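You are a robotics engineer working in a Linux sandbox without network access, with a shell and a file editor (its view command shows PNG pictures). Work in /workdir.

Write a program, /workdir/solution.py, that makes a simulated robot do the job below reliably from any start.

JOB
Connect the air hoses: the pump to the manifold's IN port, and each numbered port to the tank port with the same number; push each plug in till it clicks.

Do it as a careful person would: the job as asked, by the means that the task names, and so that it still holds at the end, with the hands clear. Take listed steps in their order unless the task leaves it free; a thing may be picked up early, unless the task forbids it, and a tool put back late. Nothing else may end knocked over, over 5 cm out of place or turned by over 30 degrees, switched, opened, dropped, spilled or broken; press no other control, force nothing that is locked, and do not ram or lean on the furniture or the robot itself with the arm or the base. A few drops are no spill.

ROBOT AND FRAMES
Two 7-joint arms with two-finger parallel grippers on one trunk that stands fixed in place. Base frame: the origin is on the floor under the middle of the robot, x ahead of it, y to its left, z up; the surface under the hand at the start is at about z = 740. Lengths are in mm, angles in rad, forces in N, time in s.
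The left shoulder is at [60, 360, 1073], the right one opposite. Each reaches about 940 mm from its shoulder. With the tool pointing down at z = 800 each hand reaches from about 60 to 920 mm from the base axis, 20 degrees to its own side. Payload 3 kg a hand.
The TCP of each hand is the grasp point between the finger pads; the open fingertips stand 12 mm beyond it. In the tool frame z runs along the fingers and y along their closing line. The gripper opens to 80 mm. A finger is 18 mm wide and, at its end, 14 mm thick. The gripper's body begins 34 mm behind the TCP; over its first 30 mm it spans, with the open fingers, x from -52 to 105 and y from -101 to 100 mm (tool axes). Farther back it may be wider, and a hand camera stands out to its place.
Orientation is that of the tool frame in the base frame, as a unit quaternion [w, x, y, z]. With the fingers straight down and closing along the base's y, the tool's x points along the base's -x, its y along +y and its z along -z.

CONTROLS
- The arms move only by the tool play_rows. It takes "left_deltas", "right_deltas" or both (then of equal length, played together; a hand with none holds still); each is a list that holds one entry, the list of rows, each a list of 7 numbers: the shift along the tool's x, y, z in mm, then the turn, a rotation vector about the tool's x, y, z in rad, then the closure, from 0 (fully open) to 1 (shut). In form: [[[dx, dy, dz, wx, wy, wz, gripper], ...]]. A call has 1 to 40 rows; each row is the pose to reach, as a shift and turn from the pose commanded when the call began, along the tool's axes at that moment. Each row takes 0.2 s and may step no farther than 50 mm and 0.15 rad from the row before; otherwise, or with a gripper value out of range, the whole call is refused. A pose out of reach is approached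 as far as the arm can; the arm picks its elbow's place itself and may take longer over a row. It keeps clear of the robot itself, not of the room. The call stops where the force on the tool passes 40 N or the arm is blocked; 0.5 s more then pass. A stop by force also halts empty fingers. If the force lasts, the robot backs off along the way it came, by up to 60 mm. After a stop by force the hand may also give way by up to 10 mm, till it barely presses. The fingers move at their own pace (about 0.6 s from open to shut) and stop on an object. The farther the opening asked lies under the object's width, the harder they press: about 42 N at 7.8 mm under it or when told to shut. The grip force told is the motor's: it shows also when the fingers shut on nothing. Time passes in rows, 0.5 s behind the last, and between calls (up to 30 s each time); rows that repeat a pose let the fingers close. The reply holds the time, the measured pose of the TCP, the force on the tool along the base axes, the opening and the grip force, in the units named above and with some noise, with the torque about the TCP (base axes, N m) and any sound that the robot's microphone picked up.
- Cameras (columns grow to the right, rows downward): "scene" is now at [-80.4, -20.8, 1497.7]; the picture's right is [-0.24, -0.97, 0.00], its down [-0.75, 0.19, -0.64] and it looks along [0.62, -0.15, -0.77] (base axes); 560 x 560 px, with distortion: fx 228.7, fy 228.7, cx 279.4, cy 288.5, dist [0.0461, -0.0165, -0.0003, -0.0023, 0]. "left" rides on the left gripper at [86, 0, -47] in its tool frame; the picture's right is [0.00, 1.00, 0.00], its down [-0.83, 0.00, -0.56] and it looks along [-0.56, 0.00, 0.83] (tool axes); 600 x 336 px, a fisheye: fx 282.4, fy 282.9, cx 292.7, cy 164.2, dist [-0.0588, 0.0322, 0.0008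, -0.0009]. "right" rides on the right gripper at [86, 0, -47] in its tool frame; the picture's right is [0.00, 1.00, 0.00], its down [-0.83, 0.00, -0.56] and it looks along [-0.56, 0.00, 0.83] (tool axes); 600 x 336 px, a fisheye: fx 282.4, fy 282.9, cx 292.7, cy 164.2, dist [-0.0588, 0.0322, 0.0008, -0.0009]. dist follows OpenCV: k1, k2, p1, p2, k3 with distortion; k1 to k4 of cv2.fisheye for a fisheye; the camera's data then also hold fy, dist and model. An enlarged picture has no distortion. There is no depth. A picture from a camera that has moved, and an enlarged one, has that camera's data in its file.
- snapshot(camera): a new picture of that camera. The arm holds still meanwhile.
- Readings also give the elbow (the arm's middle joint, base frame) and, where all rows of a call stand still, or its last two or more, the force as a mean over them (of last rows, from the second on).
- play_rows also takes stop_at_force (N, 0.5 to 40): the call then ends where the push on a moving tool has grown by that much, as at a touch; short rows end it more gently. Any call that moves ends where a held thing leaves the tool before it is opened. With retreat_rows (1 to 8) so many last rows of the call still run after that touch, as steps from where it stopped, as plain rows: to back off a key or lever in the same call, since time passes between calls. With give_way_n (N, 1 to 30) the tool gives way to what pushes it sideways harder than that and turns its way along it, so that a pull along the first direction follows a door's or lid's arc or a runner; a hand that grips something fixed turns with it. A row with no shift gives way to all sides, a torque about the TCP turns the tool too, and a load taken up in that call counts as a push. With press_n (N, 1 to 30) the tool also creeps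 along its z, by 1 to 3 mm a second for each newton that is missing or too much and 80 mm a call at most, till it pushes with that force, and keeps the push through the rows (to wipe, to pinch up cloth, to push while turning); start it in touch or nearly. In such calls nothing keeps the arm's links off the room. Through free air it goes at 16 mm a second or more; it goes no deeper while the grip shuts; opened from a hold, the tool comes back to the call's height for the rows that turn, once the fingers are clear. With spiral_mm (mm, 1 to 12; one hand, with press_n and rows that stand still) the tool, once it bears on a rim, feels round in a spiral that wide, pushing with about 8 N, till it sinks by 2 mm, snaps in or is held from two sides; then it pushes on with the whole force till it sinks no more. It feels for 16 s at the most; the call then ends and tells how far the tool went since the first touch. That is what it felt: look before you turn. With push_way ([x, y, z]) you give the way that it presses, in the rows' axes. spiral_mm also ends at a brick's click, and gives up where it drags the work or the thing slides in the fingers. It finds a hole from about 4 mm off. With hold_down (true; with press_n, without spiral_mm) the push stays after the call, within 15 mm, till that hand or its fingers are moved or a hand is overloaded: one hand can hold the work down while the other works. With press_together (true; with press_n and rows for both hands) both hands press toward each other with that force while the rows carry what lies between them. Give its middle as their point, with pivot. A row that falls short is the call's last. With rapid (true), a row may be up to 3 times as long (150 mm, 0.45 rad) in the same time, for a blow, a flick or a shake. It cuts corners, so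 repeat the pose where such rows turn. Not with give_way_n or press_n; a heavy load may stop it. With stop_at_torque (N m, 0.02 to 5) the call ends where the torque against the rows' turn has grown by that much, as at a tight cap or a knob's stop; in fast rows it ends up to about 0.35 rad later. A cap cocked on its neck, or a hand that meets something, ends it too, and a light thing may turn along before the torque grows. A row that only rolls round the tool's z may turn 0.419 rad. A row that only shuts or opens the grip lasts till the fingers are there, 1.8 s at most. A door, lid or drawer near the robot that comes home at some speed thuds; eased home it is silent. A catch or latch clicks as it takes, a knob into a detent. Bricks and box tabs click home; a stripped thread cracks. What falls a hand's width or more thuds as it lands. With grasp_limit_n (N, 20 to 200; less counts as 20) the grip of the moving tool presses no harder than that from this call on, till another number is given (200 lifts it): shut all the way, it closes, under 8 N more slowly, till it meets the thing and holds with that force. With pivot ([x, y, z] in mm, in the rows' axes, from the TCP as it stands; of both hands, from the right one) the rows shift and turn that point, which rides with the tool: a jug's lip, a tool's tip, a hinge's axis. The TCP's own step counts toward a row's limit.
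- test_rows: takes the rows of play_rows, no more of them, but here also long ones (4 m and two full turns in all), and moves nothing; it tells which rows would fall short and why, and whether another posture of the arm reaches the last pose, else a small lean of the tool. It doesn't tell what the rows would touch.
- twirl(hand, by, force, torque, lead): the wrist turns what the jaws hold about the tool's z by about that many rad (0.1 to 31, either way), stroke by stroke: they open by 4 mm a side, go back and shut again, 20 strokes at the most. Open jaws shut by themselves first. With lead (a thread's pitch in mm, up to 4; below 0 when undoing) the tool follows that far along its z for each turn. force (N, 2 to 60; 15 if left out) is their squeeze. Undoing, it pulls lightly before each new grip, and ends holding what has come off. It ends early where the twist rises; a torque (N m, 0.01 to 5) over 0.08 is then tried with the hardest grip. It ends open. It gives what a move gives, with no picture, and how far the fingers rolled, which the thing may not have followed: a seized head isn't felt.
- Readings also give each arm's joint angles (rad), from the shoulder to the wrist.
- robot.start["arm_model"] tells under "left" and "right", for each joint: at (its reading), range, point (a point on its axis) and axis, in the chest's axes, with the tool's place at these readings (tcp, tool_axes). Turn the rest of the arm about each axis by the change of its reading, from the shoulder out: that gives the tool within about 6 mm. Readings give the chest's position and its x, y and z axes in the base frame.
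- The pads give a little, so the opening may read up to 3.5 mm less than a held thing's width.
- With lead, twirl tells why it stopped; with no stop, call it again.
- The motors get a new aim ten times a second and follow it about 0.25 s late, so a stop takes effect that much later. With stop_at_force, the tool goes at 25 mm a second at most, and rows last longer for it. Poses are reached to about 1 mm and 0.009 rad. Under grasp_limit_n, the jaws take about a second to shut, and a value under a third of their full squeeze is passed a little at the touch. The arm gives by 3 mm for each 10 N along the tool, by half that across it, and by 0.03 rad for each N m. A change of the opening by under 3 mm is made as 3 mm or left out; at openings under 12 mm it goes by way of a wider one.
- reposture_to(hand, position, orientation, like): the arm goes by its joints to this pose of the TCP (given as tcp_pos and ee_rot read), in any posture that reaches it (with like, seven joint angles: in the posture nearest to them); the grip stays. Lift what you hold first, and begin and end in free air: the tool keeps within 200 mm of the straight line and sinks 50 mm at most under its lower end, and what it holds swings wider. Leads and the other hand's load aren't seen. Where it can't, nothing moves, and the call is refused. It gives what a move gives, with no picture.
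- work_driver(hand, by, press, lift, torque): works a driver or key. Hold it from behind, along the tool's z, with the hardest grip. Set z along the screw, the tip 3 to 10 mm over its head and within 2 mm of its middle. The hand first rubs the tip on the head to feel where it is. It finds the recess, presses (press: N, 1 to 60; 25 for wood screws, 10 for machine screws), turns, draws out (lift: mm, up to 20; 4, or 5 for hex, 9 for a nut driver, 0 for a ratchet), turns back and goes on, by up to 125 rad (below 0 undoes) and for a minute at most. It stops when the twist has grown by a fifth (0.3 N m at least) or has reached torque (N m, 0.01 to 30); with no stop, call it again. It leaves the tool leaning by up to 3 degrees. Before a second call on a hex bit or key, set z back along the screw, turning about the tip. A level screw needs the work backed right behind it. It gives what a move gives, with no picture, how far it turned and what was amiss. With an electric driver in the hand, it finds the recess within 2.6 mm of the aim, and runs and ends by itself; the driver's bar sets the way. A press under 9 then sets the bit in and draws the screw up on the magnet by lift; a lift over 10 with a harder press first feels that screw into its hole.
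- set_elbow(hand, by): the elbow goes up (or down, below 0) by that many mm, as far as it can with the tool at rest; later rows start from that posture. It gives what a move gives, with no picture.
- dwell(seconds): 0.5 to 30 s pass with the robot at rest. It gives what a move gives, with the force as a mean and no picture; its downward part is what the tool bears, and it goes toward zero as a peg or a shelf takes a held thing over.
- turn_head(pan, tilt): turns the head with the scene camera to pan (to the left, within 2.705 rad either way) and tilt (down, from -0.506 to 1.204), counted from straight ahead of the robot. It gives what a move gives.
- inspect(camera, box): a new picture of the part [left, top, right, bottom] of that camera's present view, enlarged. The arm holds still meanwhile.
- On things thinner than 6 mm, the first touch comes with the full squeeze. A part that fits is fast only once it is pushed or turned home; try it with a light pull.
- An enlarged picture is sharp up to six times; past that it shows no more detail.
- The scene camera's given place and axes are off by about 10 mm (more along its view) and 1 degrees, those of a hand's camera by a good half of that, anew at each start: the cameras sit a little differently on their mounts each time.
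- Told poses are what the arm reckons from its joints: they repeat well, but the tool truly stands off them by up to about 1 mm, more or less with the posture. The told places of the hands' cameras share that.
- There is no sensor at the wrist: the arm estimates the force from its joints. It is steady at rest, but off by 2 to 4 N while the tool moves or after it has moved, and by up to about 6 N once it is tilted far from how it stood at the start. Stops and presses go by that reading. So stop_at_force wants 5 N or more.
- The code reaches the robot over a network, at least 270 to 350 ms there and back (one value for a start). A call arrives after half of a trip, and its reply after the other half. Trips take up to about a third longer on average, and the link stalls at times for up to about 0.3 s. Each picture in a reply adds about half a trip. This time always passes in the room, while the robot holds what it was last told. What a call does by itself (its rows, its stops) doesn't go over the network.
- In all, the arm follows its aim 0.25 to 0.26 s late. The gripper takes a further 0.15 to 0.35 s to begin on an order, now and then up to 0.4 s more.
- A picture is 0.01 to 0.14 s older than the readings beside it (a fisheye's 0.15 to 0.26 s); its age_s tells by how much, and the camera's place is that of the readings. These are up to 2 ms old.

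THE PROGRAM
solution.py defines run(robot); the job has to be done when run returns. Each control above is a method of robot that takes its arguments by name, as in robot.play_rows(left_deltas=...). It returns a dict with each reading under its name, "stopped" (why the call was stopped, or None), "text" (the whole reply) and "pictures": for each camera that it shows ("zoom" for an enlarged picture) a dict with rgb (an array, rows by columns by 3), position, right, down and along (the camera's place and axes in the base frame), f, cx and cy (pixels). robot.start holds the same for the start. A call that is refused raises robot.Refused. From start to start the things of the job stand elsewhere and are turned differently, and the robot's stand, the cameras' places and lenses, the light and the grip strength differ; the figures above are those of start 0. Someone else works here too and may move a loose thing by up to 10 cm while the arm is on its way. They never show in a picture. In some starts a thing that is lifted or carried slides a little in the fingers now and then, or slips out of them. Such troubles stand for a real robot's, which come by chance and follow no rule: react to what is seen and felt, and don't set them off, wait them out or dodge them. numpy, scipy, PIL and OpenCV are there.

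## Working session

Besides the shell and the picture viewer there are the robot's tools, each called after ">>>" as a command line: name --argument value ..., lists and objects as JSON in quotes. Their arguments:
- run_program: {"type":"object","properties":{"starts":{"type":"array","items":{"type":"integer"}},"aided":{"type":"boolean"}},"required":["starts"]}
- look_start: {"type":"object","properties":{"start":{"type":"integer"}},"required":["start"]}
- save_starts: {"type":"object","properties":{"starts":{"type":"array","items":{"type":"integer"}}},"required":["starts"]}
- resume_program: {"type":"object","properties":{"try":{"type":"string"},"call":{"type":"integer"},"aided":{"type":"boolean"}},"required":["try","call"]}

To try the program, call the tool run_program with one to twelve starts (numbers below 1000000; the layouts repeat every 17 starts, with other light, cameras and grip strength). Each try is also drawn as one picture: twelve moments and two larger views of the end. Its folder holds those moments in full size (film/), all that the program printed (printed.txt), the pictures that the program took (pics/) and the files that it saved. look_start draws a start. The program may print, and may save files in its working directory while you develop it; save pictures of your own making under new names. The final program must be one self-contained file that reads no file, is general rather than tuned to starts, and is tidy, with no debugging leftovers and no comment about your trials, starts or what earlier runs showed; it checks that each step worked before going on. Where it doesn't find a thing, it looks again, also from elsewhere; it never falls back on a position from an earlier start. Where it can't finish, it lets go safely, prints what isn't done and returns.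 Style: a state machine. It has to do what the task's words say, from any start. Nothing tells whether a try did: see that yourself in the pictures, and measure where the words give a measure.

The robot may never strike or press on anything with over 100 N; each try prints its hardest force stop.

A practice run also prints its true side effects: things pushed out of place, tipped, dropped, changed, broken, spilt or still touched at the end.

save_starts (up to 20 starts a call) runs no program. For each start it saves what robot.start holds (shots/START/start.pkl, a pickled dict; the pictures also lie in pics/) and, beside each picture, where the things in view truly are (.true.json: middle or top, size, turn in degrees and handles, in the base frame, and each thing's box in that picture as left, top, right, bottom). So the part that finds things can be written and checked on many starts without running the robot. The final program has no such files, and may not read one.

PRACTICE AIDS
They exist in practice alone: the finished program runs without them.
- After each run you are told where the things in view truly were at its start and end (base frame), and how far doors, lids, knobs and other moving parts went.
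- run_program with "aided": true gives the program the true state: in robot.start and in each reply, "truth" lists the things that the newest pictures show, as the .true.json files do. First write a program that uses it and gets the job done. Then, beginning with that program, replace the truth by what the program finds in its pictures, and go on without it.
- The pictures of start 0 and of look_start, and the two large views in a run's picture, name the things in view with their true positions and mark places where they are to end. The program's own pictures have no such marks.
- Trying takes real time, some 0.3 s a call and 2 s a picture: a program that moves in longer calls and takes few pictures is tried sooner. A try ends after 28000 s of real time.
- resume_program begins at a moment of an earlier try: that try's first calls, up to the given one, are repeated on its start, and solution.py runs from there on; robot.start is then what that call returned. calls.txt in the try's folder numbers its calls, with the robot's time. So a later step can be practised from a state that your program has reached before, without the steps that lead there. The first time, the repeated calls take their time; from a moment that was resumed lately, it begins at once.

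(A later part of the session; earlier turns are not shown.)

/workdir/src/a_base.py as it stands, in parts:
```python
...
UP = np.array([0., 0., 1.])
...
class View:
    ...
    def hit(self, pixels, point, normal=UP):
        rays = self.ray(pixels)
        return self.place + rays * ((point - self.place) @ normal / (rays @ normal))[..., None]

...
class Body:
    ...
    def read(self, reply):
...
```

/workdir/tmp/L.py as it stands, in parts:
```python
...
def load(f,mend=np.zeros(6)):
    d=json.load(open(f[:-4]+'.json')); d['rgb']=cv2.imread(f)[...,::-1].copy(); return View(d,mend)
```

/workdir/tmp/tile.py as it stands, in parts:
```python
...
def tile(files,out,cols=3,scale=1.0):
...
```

```bash
cd /workdir && cat src/b_rings.py src/c_plugs.py; cat mk.sh; cat tmp/mkx.sh; cat tmp/L.py; cat tmp/tile.py; ls runs | tail -20
```

```text
# ---------------------------------------------------------------- ports

PORT_HEIGHT = TABLE + 47.
RING_INNER, RING_OUTER = 7., 11.08


def circle(yaw, count):
    """Unit vectors round the axis heading(yaw)."""
    angle = np.linspace(0, 2 * np.pi, count, endpoint=False)[:, None]
    return np.cos(angle) * across(yaw) + np.sin(angle) * UP


def ring_score(view, centres, yaw):
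    """How clearly a bright ring on a darker face stands at each of a grid of points."""
    bright = np.log(cv2.GaussianBlur(view.rgb.max(2).astype(np.float32), (0, 0), 0.6) + 25)
    contrast = []
    for way in circle(yaw, 12):
        inner, band, outer = (view.sample(centres + way * r, bright) for r in (5, 8.9, 13))
        contrast.append(band - np.maximum(inner, outer))
    return np.sort(contrast, 0)[1:6].mean(0) * view.shows(centres, 12)


def peaks(score, least, spacing):
    """Row and column of the local maxima, best first."""
    top = cv2.dilate(score.astype(np.float32), np.ones((spacing, spacing), np.uint8))
    found = np.argwhere((score.astype(np.float32) >= top) & (score > least))
    return found[np.argsort(-score[tuple(found.T)])]


def edge_offsets(slope, offsets):
    """For each row of slopes, where the strongest edge lies."""
    weight = np.clip(slope - 0.5 * slope.max(1, keepdims=True), 0, None) + 1e-9
    return weight @ offsets / weight.sum(1)


def fit_ring(view, centre, yaw, free_yaw=False):
    """The ring's middle (its distance from its size), its yaw, and the share of it that fits."""
    image = cv2.GaussianBlur(view.rgb.astype(np.float32), (0, 0), 0.6)
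    offsets = np.arange(-2, 2.01, 0.1)
    middle = (RING_INNER + RING_OUTER) / 2
    angle = np.linspace(0, 2 * np.pi, 60, endpoint=False)
    pixel = norm(centre - view.place) / view.focal[0]
    guess = centre
    for slack in (4, 2, 1, 1):
        ways = circle(yaw, len(angle))[:, None]
        colour = np.median(view.sample(centre + ways * middle, image), (0, 1))
        radii = []
        for radius, sign in ((RING_INNER, -1), (RING_OUTER, 1)):
            strip = view.sample(centre + ways * (radius + sign * offsets)[:, None], image)
            step = colour - np.median(strip[:, -1], 0)
            slope = -np.gradient(strip @ step / (step @ step + 1), axis=1)
            radii.append(radius + sign * edge_offsets(slope, offsets))
        pixels = view.project(centre + ways[:, 0] * np.mean(radii, 0)[:, None])

        def misfit(change):
            moved = centre + change[:3]
            return norm(view.hit(pixels, moved, heading(yaw + free_yaw * change[3])) - moved) - middle

        tolerance = 0.1 + 0.3 * pixel
        fit = least_squares(lambda x: np.r_[misfit(x), 0.01 * x[:3], x[3]], np.zeros(4),
                            loss='cauchy', f_scale=tolerance * slack, x_scale=[1, 1, 1, 0.02], max_nfev=12)
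        off = abs(misfit(fit.x))
        centre, yaw = centre + fit.x[:3], yaw + fit.x[3]
    width = radii[1] - radii[0] - (RING_OUTER - RING_INNER)
    sound = norm(centre - guess) < 0.25 * norm(guess - view.place)
    return centre, yaw, sound * np.mean((off < tolerance) & (abs(width) < 0.5 + pixel))


def tint(view, centre, yaw):
    """The ring's colour, apart from its brightness."""
    colour = np.median(view.sample(centre + 8.9 * circle(yaw, 24)[None]), (0, 1)) + 10
    return colour / colour.sum()


def rings_on_face(view, centre, yaw, width, height=30):
    """The rings within a window of the upright plane through `centre`."""
    side, up = np.meshgrid(np.arange(-width, width, 1.), np.arange(-height, height, 1.))
    grid = centre + side[..., None] * across(yaw) + up[..., None] * UP
    fits = [fit_ring(view, grid[i, j], yaw) for i, j in peaks(ring_score(view, grid, yaw), 0.15, 21)[:6]]
    return [found for found, _, share in fits if share > 0.55]


def sight_error(view, mend, point, seen, depth_weight):
    """How far a camera with this mend would see `point` from where it saw it (camera axes)."""
    local = Rotation.from_rotvec(mend[3:]).inv().apply((point - view.told_place) @ view.told_axes - mend[:3])
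    way, error = seen / norm(seen), local - seen
    return error - (1 - depth_weight) * way * (error @ way)


# ---------------------------------------------------------------- plugs and hoses

# Along the plug from its middle toward the nose, and its radii.
TAIL, WAIST, SHOULDER, NOSE = -20., -14., 11., 20.
TAIL_RADIUS, BARREL, NOSE_RADIUS = 4.2, 6.5, 2.75
HOSE_RADIUS, HOSE_LENGTH = 3., 500.
MAT_THICKNESS = 5.


def paleness(view):
    return np.log(cv2.GaussianBlur(view.rgb[..., ::2].min(2).astype(np.float32), (0, 0), 0.6) + 20)


def greenness(view):
    """0 to 1: how much each pixel has the hoses' colour, whatever the light's cast."""
    level = np.log(cv2.GaussianBlur(view.rgb.astype(np.float32), (0, 0), 0.6) + 10)
    over_red, over_blue = level[..., 1] - level[..., 0], level[..., 1] - level[..., 2]
    over_red, over_blue = over_red - np.median(over_red), over_blue - np.median(over_blue)
    return np.clip((np.minimum(over_red, 2 * over_blue) - 0.15) / 0.25, 0, 1)


def plug_outline(view, centre, yaw):
    """Points on a lying plug's outline as the view sees it, from its middle, and the outward normals."""
    way = heading(yaw)
    side = np.cross(way, centre - view.place)
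    side /= norm(side)
    near = np.cross(way, side)
    along = np.r_[-18, -16, np.arange(-12, 10, 3), 14, 16, 18]
    radius = np.where(along > SHOULDER, NOSE_RADIUS, np.interp(along, [TAIL, WAIST], [TAIL_RADIUS, BARREL]))
    points = [along[:, None] * way + sign * radius[:, None] * side for sign in (1, -1)]
    normals = [np.tile(sign * side, (len(along), 1)) for sign in (1, -1)]
    for end, rim, spots in ((TAIL, TAIL_RADIUS, np.linspace(-2, 2, 6)), (SHOULDER, BARREL, (-5.2, -4.6, -4, 4, 4.6, 5.2))):
        spots = np.array(spots, float)[:, None]
        facing = (view.place - centre) @ way * end > 0
        bulge = np.sqrt(rim**2 - spots**2) * (-1 if facing and end > 0 else 1)
        points.append(end * way + spots * side + bulge * near)
        normals.append(np.tile(np.sign(end) * way, (len(spots), 1)))
    return np.concatenate(points), np.concatenate(normals)


def fit_plug(view, pale, centre, yaw):
    """Lays a plug's outline on the picture's edges; returns its middle, its yaw and how well it fits."""
    pixel = norm(centre - view.place) / view.focal[0]
    span = np.arange(-3, 4)
    for step in (1.5, 0.5, 0.17):
        shifts = np.array([[x, y, 0.] for x in span for y in span]) * step
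        tries = []
        for turn in yaw + span * step / 14:
            points, normals = plug_outline(view, centre, turn)
            points, reach = centre + shifts[:, None] + points, normals * max(step, pixel, 0.3)
            contrast = view.sample(points - reach, pale) - view.sample(points + reach, pale)
            score = np.tanh(contrast / 0.25).mean(1)
            tries.append((score.max(), turn, centre + shifts[np.argmax(score)]))
        score, yaw, centre = max(tries, key=lambda t: t[0])
    return centre, wrap(yaw), score


class Plug:
    """A plug that lies loose: its middle and the way its nose points."""

    def __init__(self, centre, yaw, fit=1.):
        self.centre, self.yaw, self.fit = centre, yaw, fit
        self.tail = centre + TAIL * heading(yaw)


class TopView:
    """Pictures laid onto the work surface, one cell a millimetre."""

    def __init__(self, views, low, high, ground):
        self.views, self.low, self.ground = views, np.array(low[:2], float), ground
        self.pales = [paleness(view) for view in views]
        x, y = np.meshgrid(np.arange(low[0], high[0]), np.arange(low[1], high[1]), indexing='ij')
        grid = np.stack([x, y, x], -1).astype(float)
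        grid[..., 2] = ground(grid) + HOSE_RADIUS
        self.green, self.seen = np.zeros(x.shape, np.float32), np.zeros(x.shape, bool)
        for view in views:
            shown = view.shows(grid)
            self.green = np.maximum(self.green, view.sample(grid, greenness(view)) * shown)
            self.seen |= shown

    def at(self, points, layer=None):
        """The greenness (or another layer) under these points; 0 outside."""
        layer = self.green if layer is None else layer
        cells = np.round(np.asarray(points)[..., :2] - self.low).astype(int)
        inside = np.all((cells >= 0) & (cells < layer.shape), -1)
        return layer[cells[..., 0] * inside, cells[..., 1] * inside] * inside

    def hose_ends(self):
        """Places where a hose runs out, with the way it heads there."""
        spots = np.argwhere(self.green[::2, ::2] > 0.5) * 2 + self.low
        soft = cv2.GaussianBlur(self.green, (0, 0), 1.2)
        yaws = np.linspace(-np.pi, np.pi, 36, endpoint=False)
        scores = []
        for yaw in yaws:
            way = heading(yaw)[:2]
            behind = np.min([self.at(spots - way * s, soft) for s in (0, 6, 12, 18)], 0)
            ahead = np.max([self.at(spots + 9 * heading(yaw + t)[:2], soft) for t in np.linspace(-1, 1, 7)], 0)
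            scores.append(behind - ahead)
        best, ends = np.max(scores, 0), []
        for i in np.argsort(-best)[:np.sum(best > 0.4)]:
            if all(norm(spots[i] - spot) > 9 for spot, _ in ends):
                ends.append((spots[i], yaws[np.argmax([score[i] for score in scores])]))
        return ends

    def plugs(self, allowed=lambda spot: True):
        found = []
        for spot, yaw in [end for end in self.hose_ends() if allowed(end[0])][:40]:
            fits = []
            for turn in yaw + np.array([0, -0.45, 0.45]):
                centre = np.r_[spot, 0] + (1 - TAIL) * heading(turn)
                centre[2] = self.ground(centre) + BARREL
                k = np.argmin([norm(view.project(centre) / view.rgb.shape[1::-1] - 0.5) for view in self.views])
                if self.views[k].shows(centre, 5):
                    fits.append(Plug(*fit_plug(self.views[k], self.pales[k], centre, turn)))
            found += sorted(fits, key=lambda plug: -plug.fit)[:1]
        plugs = []
        for plug in sorted(found, key=lambda plug: -plug.fit):
            if plug.fit > 0.55 and all(norm(plug.centre - other.centre) > 11 for other in plugs):
                plugs.append(plug)
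        return plugs

    def trace(self, start, yaw, goals):
        """Follows a hose, straight through crossings; returns its course and the goal it ends at, if any."""
        ridge = cv2.GaussianBlur(self.green, (0, 0), 1.5)
        along = np.arange(2., 37, 2)
        kinks, bends = (a.reshape(-1, 1) for a in np.meshgrid(np.linspace(-0.3, 0.3, 9), np.linspace(-0.045, 0.045, 19)))
        weight = np.exp(-along / 25) / np.exp(-along / 25).sum()
        course = [np.array(start[:2], float)]
        while len(course) * 4 < HOSE_LENGTH + 120:
            way = yaw + kinks + bends * along
            fan = course[-1] + 2 * np.cumsum(np.stack([np.cos(way), np.sin(way)], -1), 1)
            score = self.at(fan, ridge) @ weight - 0.8 * kinks[:, 0]**2 - 60 * bends[:, 0]**2
            best = np.argmax(score)
            for k, goal in enumerate(goals):
                if len(course) > 30 and norm(goal[:2] - fan[best, :4]).min() < 6:
                    return np.array(course + [goal[:2]]), k
            if score[best] < 0.15:
                break
            course.append(fan[best, 1])
            yaw = way[best, 1]
        return np.array(course), None


def find_barrel(view, guess, way, reach=4.):
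    """The middle of the held plug's barrel where it ends at the waist, seen from behind, and how well it fits."""
    side = np.cross(UP, way) / norm(np.cross(UP, way))
    up = np.cross(way, side)
    cell = 0.1
    span = np.arange(-120, 121) * cell
    grid = guess + span[None, :, None] * side + span[:, None, None] * up
    level = np.log(cv2.GaussianBlur(view.sample(grid), (0, 0), 1.2) + 15)
    slopes = [cv2.Sobel(level, cv2.CV_32F, *order) / 8 for order in ((1, 0), (0, 1))]
    green = cv2.dilate(view.sample(grid, greenness(view)), np.ones((7, 7), np.uint8))
    radii = BARREL * np.arange(0.9, 1.12, 0.005)
    inner = int(reach / cell)
    score = np.zeros((len(radii), 2 * inner + 1, 2 * inner + 1))
    angles = np.linspace(0, 2 * np.pi, 64, endpoint=False)
    for angle in angles:
        c, s = np.cos(angle), np.sin(angle)
        edge = np.tanh(norm(slopes[0] * c + slopes[1] * s) / 0.15) * (1 - green)
        for k, radius in enumerate(radii):
            score[k] += cv2.getRectSubPix(edge.astype(np.float32), score.shape[1:], (120 + c * radius / cell, 120 + s * radius / cell))
    k, i, j = np.unravel_index(np.argmax(score), score.shape)
    seen = guess + cell * ((j - inner) * side + (i - inner) * up)
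    return view.place + (seen - view.place) * BARREL / radii[k], score.max() / len(angles)
#!/bin/bash
cd /workdir; if [ "$1" = final ]; then cat src/[a-y]_*.py > solution.py; else cat src/[a-z]_*.py > solution.py; fi; python3 -m pyflakes solution.py 2>/dev/null; python3 -c "import ast;ast.parse(open('solution.py').read())"
cd /workdir; (cat src/[a-z]_*.py; echo "$2"; cat tmp/$1.py) > solution.py
import pickle,glob,time,json
exec(''.join(open(f).read() for f in sorted(glob.glob('/workdir/src/[a-y]_*.py'))))
np.set_printoptions(precision=1,suppress=True,linewidth=200)
def load(f,mend=np.zeros(6)):
    d=json.load(open(f[:-4]+'.json')); d['rgb']=cv2.imread(f)[...,::-1].copy(); return View(d,mend)
import sys,cv2,numpy as np,os
def tile(files,out,cols=3,scale=1.0):
    ims=[]
    for f in files:
        im=cv2.imread(f)
        if scale!=1: im=cv2.resize(im,None,fx=scale,fy=scale,interpolation=cv2.INTER_AREA if scale<1 else cv2.INTER_CUBIC)
        cv2.putText(im,os.path.basename(f),(5,18),0,0.55,(0,0,255),2); ims.append(im)
    rows=[]
    for i in range(0,len(ims),cols):
        r=ims[i:i+cols]; H=max(a.shape[0] for a in r)
        rows.append(np.hstack([np.pad(a,((0,H-a.shape[0]),(0,0),(0,0))) for a in r]))
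    W=max(r.shape[1] for r in rows)
    cv2.imwrite(out,np.vstack([np.pad(r,((0,0),(0,W-r.shape[1]),(0,0))) for r in rows]))
if __name__=='__main__':
    tile(sys.argv[4:],sys.argv[1],int(sys.argv[2]),float(sys.argv[3]))
022_start0
023_start0
024_start0
025_start0
026_start0
027_start0
027_start3
027_start7
028_start0
028_start3
028_start7
029_start0
029_start3
029_start7
030_start0
031_start0
032_start0
033_start0
034_start10
034_start3
```

```bash
cd /workdir && cut -c1-220 runs/034_start3/log.txt | grep -v '^      ' | head -70; ls runs/034_start3 runs/034_start3/pics | head -120 | tr '\n' ' '
```

```text
>> find_devices 0 0.0
cal 116 0.25
no pickle Can't pickle <class '<run_path>.Room'>: import of module '<run_path>' failed
>> survey 24 37.6
hoses 10 [[(49, -170, -92), (49, 367, 88)], [(87, -270, -92), (88, 267, 88)], [(125, -171, -91), (126, 367, 87)], [(163, -271, -92), (164, 267, 88)], [(201, -171, -92), (202, 367, 88)]] mate None
>> spread 29 45.2
>> survey 35 64.2
hoses 10 [[(49, -170, -92), (49, 368, 88)], [(87, -271, -92), (88, 267, 88)], [(125, -171, -91), (126, 367, 87)], [(163, -271, -92), (164, 267, 88)], [(389, -172, -91), (389, 366, 88)]] mate None
>> spread 41 74.6
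>> survey 47 90.5
hoses 10 [[(49, -170, -92), (49, 367, 88)], [(87, -271, -92), (88, 267, 88)], [(125, -171, -91), (126, 367, 87)], [(335, -271, -92), (334, 267, 88)], [(389, -172, -91), (389, 366, 88)]] mate None
>> spread 51 94.8
>> survey 57 112.0
hoses 10 [[(49, -170, -92), (49, 367, 88)], [(87, -271, -92), (88, 267, 88)], [(279, -171, -91), (279, 367, 88)], [(335, -271, -92), (334, 267, 88)], [(389, -172, -91), (389, 366, 88)]] mate None
>> spread 62 118.0
>> survey 65 131.6
hoses 10 [[(49, -170, -92), (49, 367, 88)], [(177, -271, -94), (169, 267, 81)], [(279, -171, -91), (279, 367, 88)], [(335, -271, -92), (334, 267, 88)], [(389, -171, -92), (389, 366, 88)]] mate None
>> spread 69 135.4
>> survey 72 148.6
hoses 10 [[(119, -170, -90), (113, 368, 80)], [(177, -271, -94), (169, 267, 81)], [(279, -171, -91), (279, 366, 88)], [(335, -271, -92), (334, 267, 88)], [(389, -172, -91), (389, 366, 88)]] mate None
>> pick 77 154.0
>> sight_port 87 174.6
   hold [ 0.7 -0.2 -1.9] 0.68 nose [ 31.4  -1.3 -10.2] 11.5 true-model [-0.9  0.5  0.7] 90 [ 0.6  0.7 -0.4  2.2 -0.  -0.2  0.4]
>> push 92 182.8 manifold -44.0
>> release 103 219.4
>> survey 104 221.7
hoses 9 [[(176, -271, -93), (168, 267, 81)], [(279, -171, -91), (279, 366, 88)], [(335, -271, -92), (334, 267, 88)], [(389, -172, -91), (389, 366, 88)]] mate (115, 402, 94)
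>> pick 108 224.6
>> sight_port 121 248.1
   hold [ 0.9 -0.6 -1.7] 0.55 nose [31.4 -1.6 -9.6] 11.3 true-model [ 0.1 -0.2  0.1] 92 [ 1.1  1.  -0.5  1.6  0.   0.3  0.9]
>> push 126 256.2 left tank 42.0
>> release 137 292.7
>> survey 138 295.0
hoses 8 [[(177, -271, -93), (168, 267, 80)], [(279, -171, -91), (279, 366, 88)], [(335, -271, -92), (334, 267, 88)], [(389, -172, -92), (389, 366, 88)]] mate None
>> pick 143 301.4
>> sight_port 155 324.9
   hold [ 0.7 -0.6 -1.3] 0.7 nose [31.1 -1.5 -9.7] 11.7 true-model [-0.5  0.1 -0.1] 91 [-0.3  0.6  0.2  2.3  0.1 -0.3 -0.2]
>> push 160 333.1 right tank -42.0
>> release 170 362.7
>> survey 171 364.8
hoses 7 [[(279, -171, -91), (279, 366, 88)], [(335, -271, -92), (334, 267, 88)], [(389, -172, -91), (389, 366, 88)]] mate (182, 185, 90)
>> pick 176 369.3
>> sight_port 188 392.4
   hold [ 1.5 -0.1 -1.4] 0.52 nose [ 32.3  -0.6 -10.3] 11.2 true-model [ 0.5  0.1 -0.3] 90 [ 0.4  0.6 -0.2  2.2 -0.  -0.3  0.3]
>> push 193 400.6 manifold 0.0
>> release 202 426.3
>> survey 203 428.6
hoses 6 [[(279, -171, -91), (279, 366, 88)], [(335, -271, -92), (334, 267, 88)], [(389, -172, -91), (389, 366, 88)]] mate None
>> pick 208 433.1
>> sight_port 220 456.4
   hold [ 1.  -0.  -0.7] 0.64 nose [32.  -0.4 -9.1] 11.5 true-model [-1.5  0.1  0. ] 90 [ 0.8  0.7 -0.4  2.1  0.1 -0.1  0.5]
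>> push 225 464.6 manifold 44.0
>> release 236 498.2
>> survey 237 500.5
hoses 5 [[(335, -271, -92), (334, 267, 88)], [(389, -172, -91), (389, 366, 88)]] mate (291, 435, 97)
>> pick 242 505.2
>> free_plug 242 505.2
!! Trouble('free plug not written') [ 599.6 -400.  1049.9    0.    -0.     0.    25.6] [-0.6  0.6  0.6] [ 0.3  0.  -0.4  2.1  0.   1.  -0.1]
>> recover 242 505.2
>> survey 244 511.1
hoses 5 [[(335, -271, -92), (334, 267, 88)], [(389, -172, -91), (389, 366, 88)]] mate (291, 435, 97)
>> pick 249 514.6
>> free_plug 249 514.6
!! Trouble('free plug not written') [ 599.6 -400.1 1049.6    0.    -0.     0.    25.6] [-0.5  0.7  1. ] [ 0.3  0.  -0.4  2.1  0.   1.  -0.1]
>> recover 249 514.6
>> survey 251 520.5
hoses 5 [[(335, -271, -92), (334, 267, 88)], [(389, -172, -91), (389, 366, 88)]] mate (291, 435, 97)
>> pick 256 524.0
>> free_plug 256 524.0
!! Trouble('free plug not written') [ 599.6 -400.  1049.6    0.    -0.     0.    25.6] [-0.4  0.7  1. ] [ 0.3  0.  -0.4  2.1  0.   1.  -0.1]
runs/034_start3: calls.txt film film.png log.txt pics printed.txt solution.py state.pkl  runs/034_start3/pics: 000_left.json 000_left.png 000_right.json 000_right.png 000_scene.json 000_scene.png 003_scene.json 003_scene.png 004_zoom.json 004_zoom.png 005_zoom.json 005_zoom.png 006_zoom.json 006_zoom.png 010_zoom.json 010_zoom.png 014_zoom.json 014_zoom.png 017_zoom.json 017_zoom.png 021_zoom.json 021_zoom.png 026_zoom.json 026_zoom.png 030_zoom.json 030_zoom.png 034_zoom.json 034_zoom.png 035_zoom.json 035_zoom.png 036_zoom.json 036_zoom.png 049_zoom.json 049_zoom.png 050_zoom.json 050_zoom.png 051_zoom.json 051_zoom.png 062_zoom.json 062_zoom.png 063_zoom.json 063_zoom.png 065_zoom.json 065_zoom.png 077_zoom.json 077_zoom.png 078_zoom.json 078_zoom.png 079_zoom.json 079_zoom.png 086_zoom.json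 086_zoom.png 087_zoom.json 087_zoom.png 088_zoom.json 088_zoom.png 096_zoom.json 096_zoom.png 097_zoom.json 097_zoom.png 098_zoom.json 098_zoom.png 104_zoom.json 104_zoom.png 115_zoom.json 115_zoom.png 116_zoom.json 116_zoom.png 133_zoom.json 133_zoom.png 134_zoom.json 134_zoom.png 135_zoom.json 135_zoom.png 142_zoom.json 142_zoom.png 155_zoom.json 155_zoom.png 156_zoom.json 156_zoom.png 174_zoom.json 174_zoom.png 175_zoom.json 175_zoom.png 176_zoom.json 176_zoom.png 181_zoom.json 181_zoom.png 193_zoom.json 193_zoom.png 194_zoom.json 194_zoom.png 210_zoom.json 210_zoom.png 211_zoom.json 211_zoom.png 212_zoom.json 212_zoom.png 218_zoom.json 218_zoom.png 230_zoom.json 230_zoom.png 231_zoom.json 231_zoom.png 245_zoom.json 245_zoom.png 246_zoom.json 246_zoom.png 247_zoom.json 
```

View /workdir/tmp/a.png

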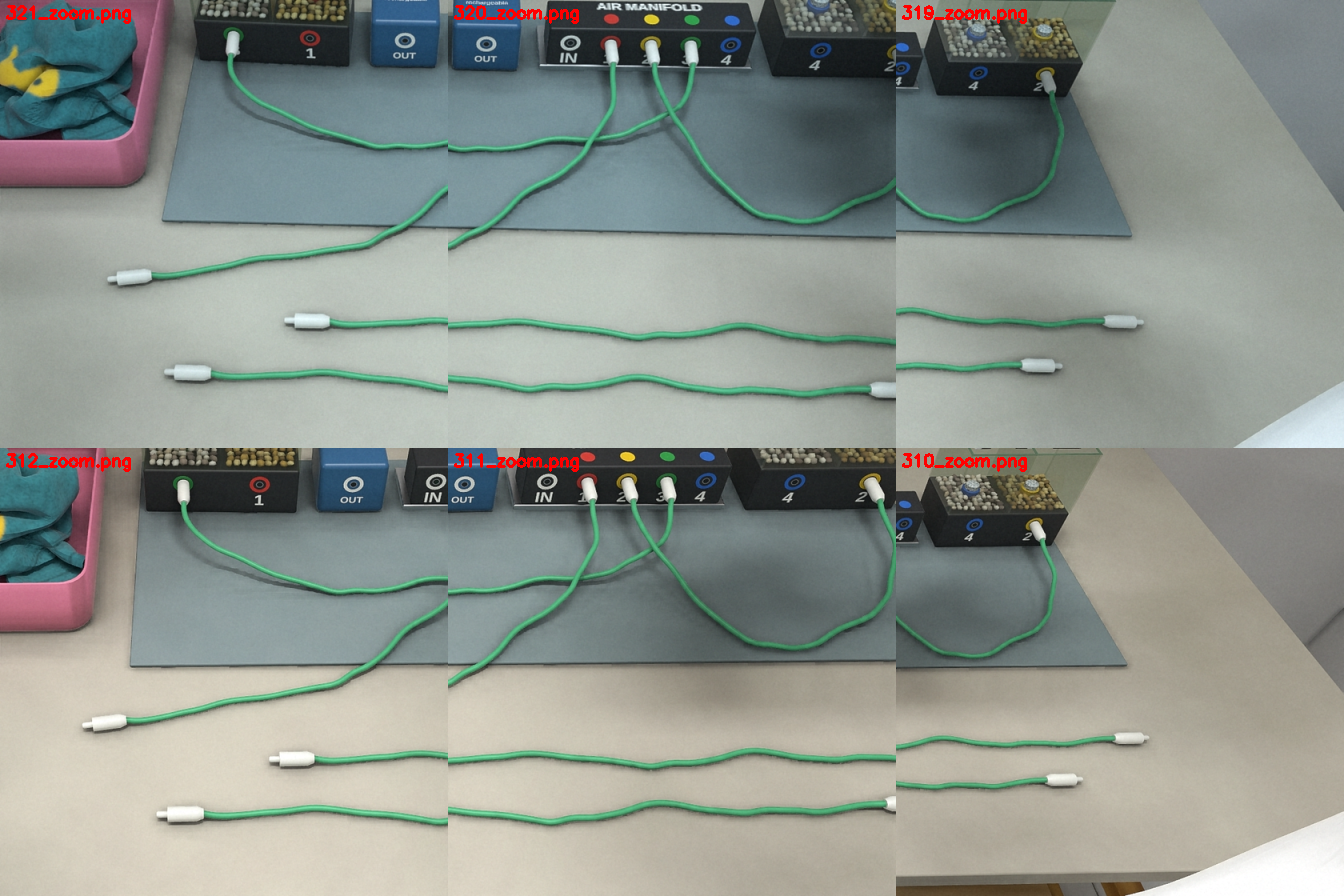

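```bash
cd /workdir && ls shots | tr '\n' ' '; python3 - <<'E'
import json,glob
for s in range(17):
    f=glob.glob(f'shots/{s}/**/*scene*.true.json',recursive=True)
    if not f: continue
    t=json.load(open(f[0]))
    th=t if isinstance(t,list) else t.get('things',t)
    print(s,[(x['name'],[round(v) for v in (x.get('centre') or x.get('top') or x.get('middle'))],[round(v) for v in x.get('size',[])],x.get('yaw')) for x in th if 'hose' not in x['name'] and 'tank' not in x['name'] and 'port' not in x['name']])
E
```

```text
0 1 10 11 12 13 14 15 16 2 3 4 5 6 7 8 9 0 []
1 []
2 []
3 []
4 []
5 []
6 [('grey rubber mat', [724, -186, 742], [740, 320, 5], -90.0)]
7 []
8 []
9 []
10 [('teal t-shirt', [761, 229, 774], [], None)]
11 [('grey rubber mat', [664, -190, 742], [740, 320, 5], -90.0)]
12 [('grey rubber mat', [665, -180, 742], [740, 320, 5], -90.0)]
13 []
14 []
15 []
16 [('grey rubber mat', [665, -180, 742], [740, 320, 5], -90.0)]
```

```bash
cd /workdir && python3 - <<'E'
import sys; sys.path.insert(0,'tmp')
from tile import tile
import glob
fs=[glob.glob(f'shots/{s}/**/*scene.png',recursive=True)[0] for s in range(12)]
tile(fs,'tmp/a.png',4,0.75)
E
```

```text
(no output)
```

View /workdir/tmp/a.png

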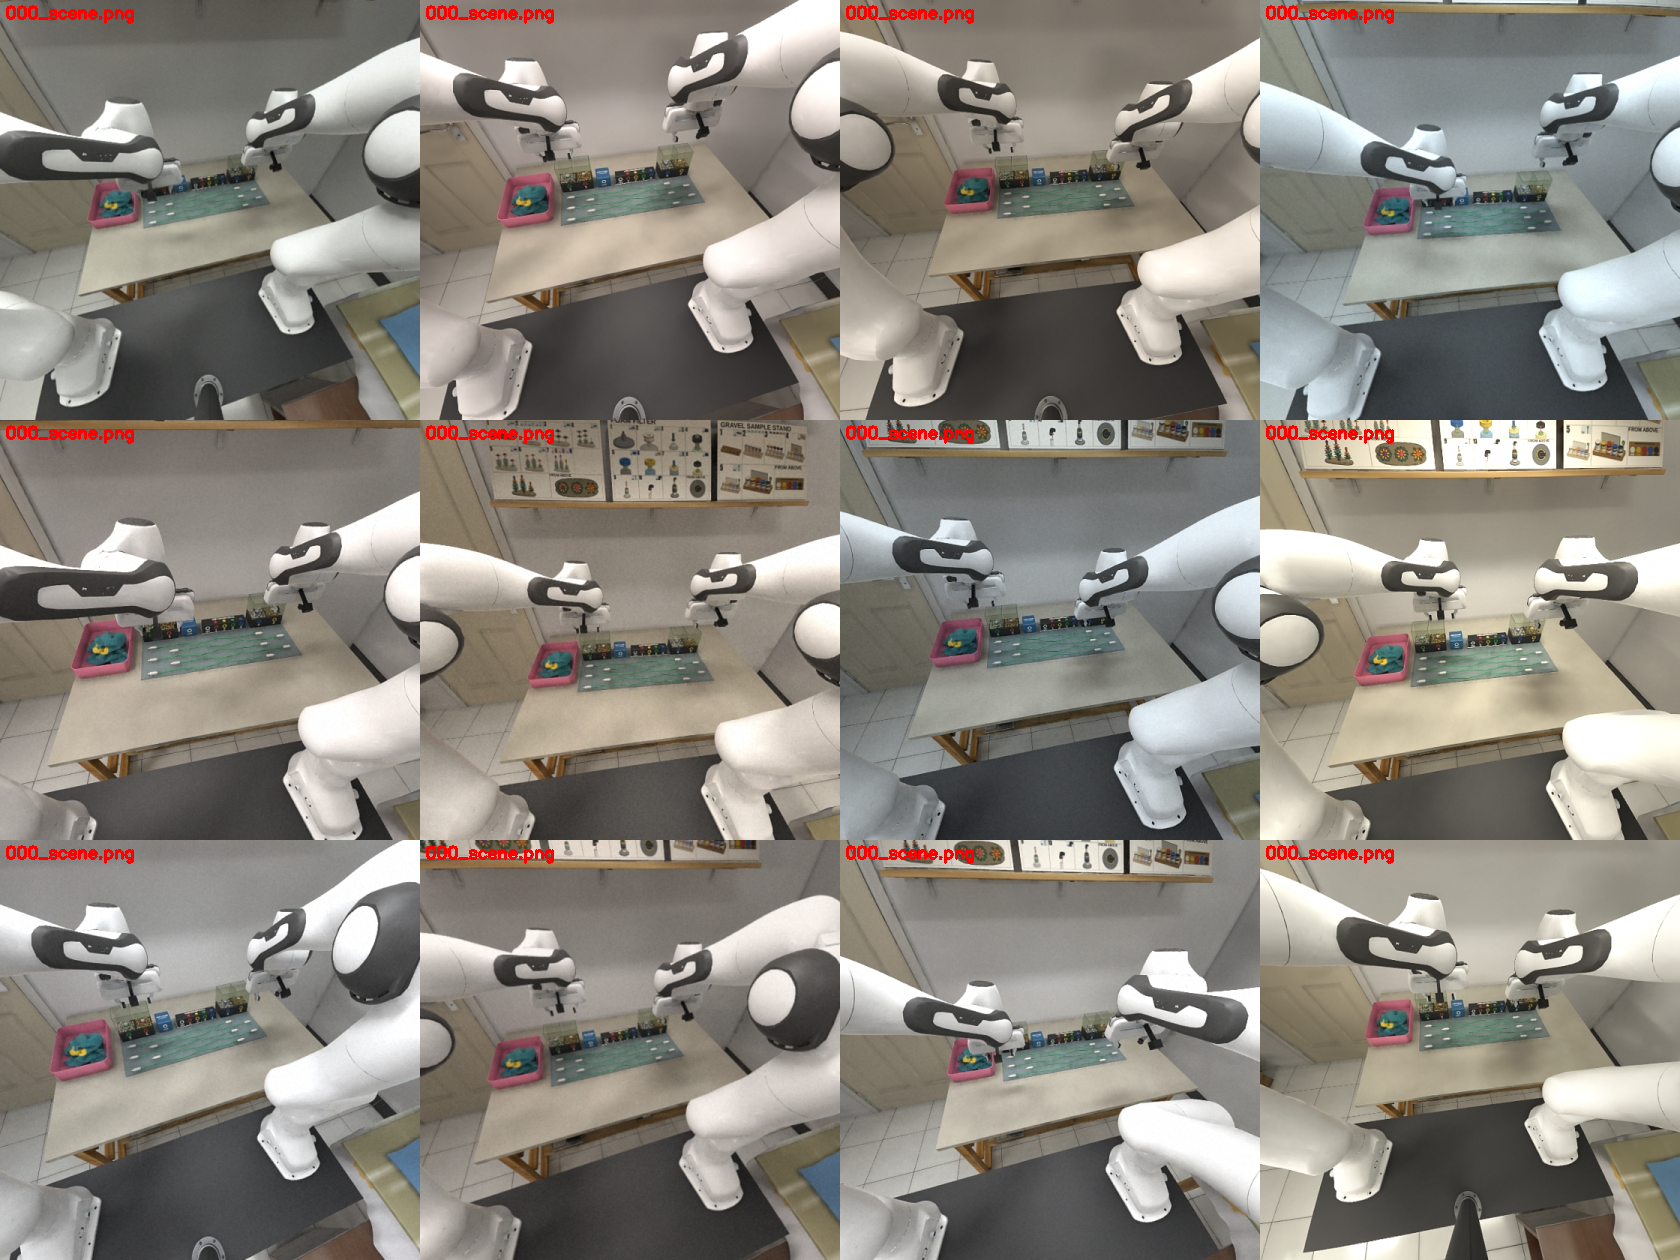

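```bash
cd /workdir && python3 - <<'E'
exec(open('tmp/L.py').read())
v=load('runs/034_start3/pics/321_zoom.png')
# rim front, bottom front, rim right; reference plugs
for n,p,z in [('rim front',(60,143),803),('rim right front',(132,135),803),('bottom front',(60,186),740),('bottom right',(143,175),740),('port3',(233,38),787),('mate',(135,277),746.5),('H4',(313,321),746.5),('mat corner',(163,219),745)]:
    print(n,v.hit(np.array(p,float),UP*z))
E
grep -n "truly\|bin" runs/034_start3/printed.txt | head -5; python3 - <<'E'
import json,glob
for s in range(17):
    for f in glob.glob(f'/workdir/shots/{s}/**/*.true.json',recursive=True):
        t=json.load(open(f))
        th=t if isinstance(t,list) else t.get('things',t)
        for x in th:
            if s in (6,10) and 'hose' not in x['name']: print(s,x)
E
```

```text
rim front [608.1 307.1 803. ]
rim right front [617.  251.7 803. ]
bottom front [619.7 324.4 740. ]
bottom right [632.3 257.2 740. ]
port3 [752.5 189.3 787. ]
mate [518.2 243.5 746.5]
H4 [476.1 102.4 746.5]
mat corner [579.1 231.4 745. ]
6 {'name': 'grey rubber mat', 'centre': [724.0, -186.0, 742.0], 'size': [740.0, 320.0, 5.0], 'yaw': -90.0, 'tilt': 0, 'foot_top_z': [740.0, 745.0], 'box': [196, 266, 381, 331]}
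6 {'name': 'grey rubber mat', 'centre': [724.0, -186.0, 742.0], 'size': [740.0, 320.0, 5.0], 'yaw': -90.0, 'tilt': 0, 'foot_top_z': [740.0, 745.0], 'box': [137, 119, 554, 253]}
6 {'name': 'grey rubber mat', 'centre': [724.0, -186.0, 742.0], 'size': [740.0, 320.0, 5.0], 'yaw': -90.0, 'tilt': 0, 'foot_top_z': [740.0, 745.0], 'box': [-3, 40, 331, 210]}
10 {'name': 'teal t-shirt', 'centre': [761.0, 229.0, 774.0], 'corners': [[685.0, 131.0, 763.0], [783.0, 141.0, 818.0], [866.0, 301.0, 746.0], [712.0, 322.0, 745.0]], 'top_z': 844.0, 'own_corners': [[773.0, 197.0, 752.0], [780.0, 223.0, 745.0], [848.0, 288.0, 745.0], [662.0, 202.0, 746.0]], 'lies_open': 0.21, 'neck': [745.0, 273.0, 746.0], 'box': [155, 278, 203, 309]}
10 {'name': 'teal t-shirt', 'centre': [761.0, 229.0, 774.0], 'corners': [[685.0, 131.0, 763.0], [783.0, 141.0, 818.0], [866.0, 301.0, 746.0], [712.0, 322.0, 745.0]], 'top_z': 844.0, 'own_corners': [[773.0, 197.0, 752.0], [780.0, 223.0, 745.0], [848.0, 288.0, 745.0], [662.0, 202.0, 746.0]], 'lies_open': 0.21, 'neck': [745.0, 273.0, 746.0], 'box': [491, 208, 538, 265]}
10 {'name': 'teal t-shirt', 'centre': [761.0, 229.0, 774.0], 'corners': [[685.0, 131.0, 763.0], [783.0, 141.0, 818.0], [866.0, 301.0, 746.0], [712.0, 322.0, 745.0]], 'top_z': 844.0, 'own_corners': [[773.0, 197.0, 752.0], [780.0, 223.0, 745.0], [848.0, 288.0, 745.0], [662.0, 202.0, 746.0]], 'lies_open': 0.21, 'neck': [745.0, 273.0, 746.0], 'box': [346, 197, 453, 291]}
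```

```bash
cd /workdir && python3 - <<'E'
exec(open('tmp/L.py').read())
v=load('runs/034_start3/pics/321_zoom.png'); print(v.rgb.shape)
k=v.rgb.shape[0]/448
for n,p,z in [('rim front',(60,143),803),('rim right front',(132,135),803),('rim right',(163,20),803),('bottom front',(60,186),740),('bottom right',(143,175),740),('port3',(233,38),787),('mate',(135,277),746.5),('H4',(313,321),746.5),('mat corner',(163,219),745)]:
    print(n,v.hit(np.array(p,float)*k,UP*z))
E
```

```text
(560, 560, 3)
rim front [569.7 287.6 803. ]
rim right front [580.3 220.  803. ]
rim right [751.  212.4 803. ]
bottom front [568.9 301.7 740. ]
bottom right [583.7 220.1 740. ]
port3 [740.  137.2 787. ]
mate [453.  207.6 746.5]
H4 [405.3  41.2 746.5]
mat corner [522.6 191.  745. ]
```

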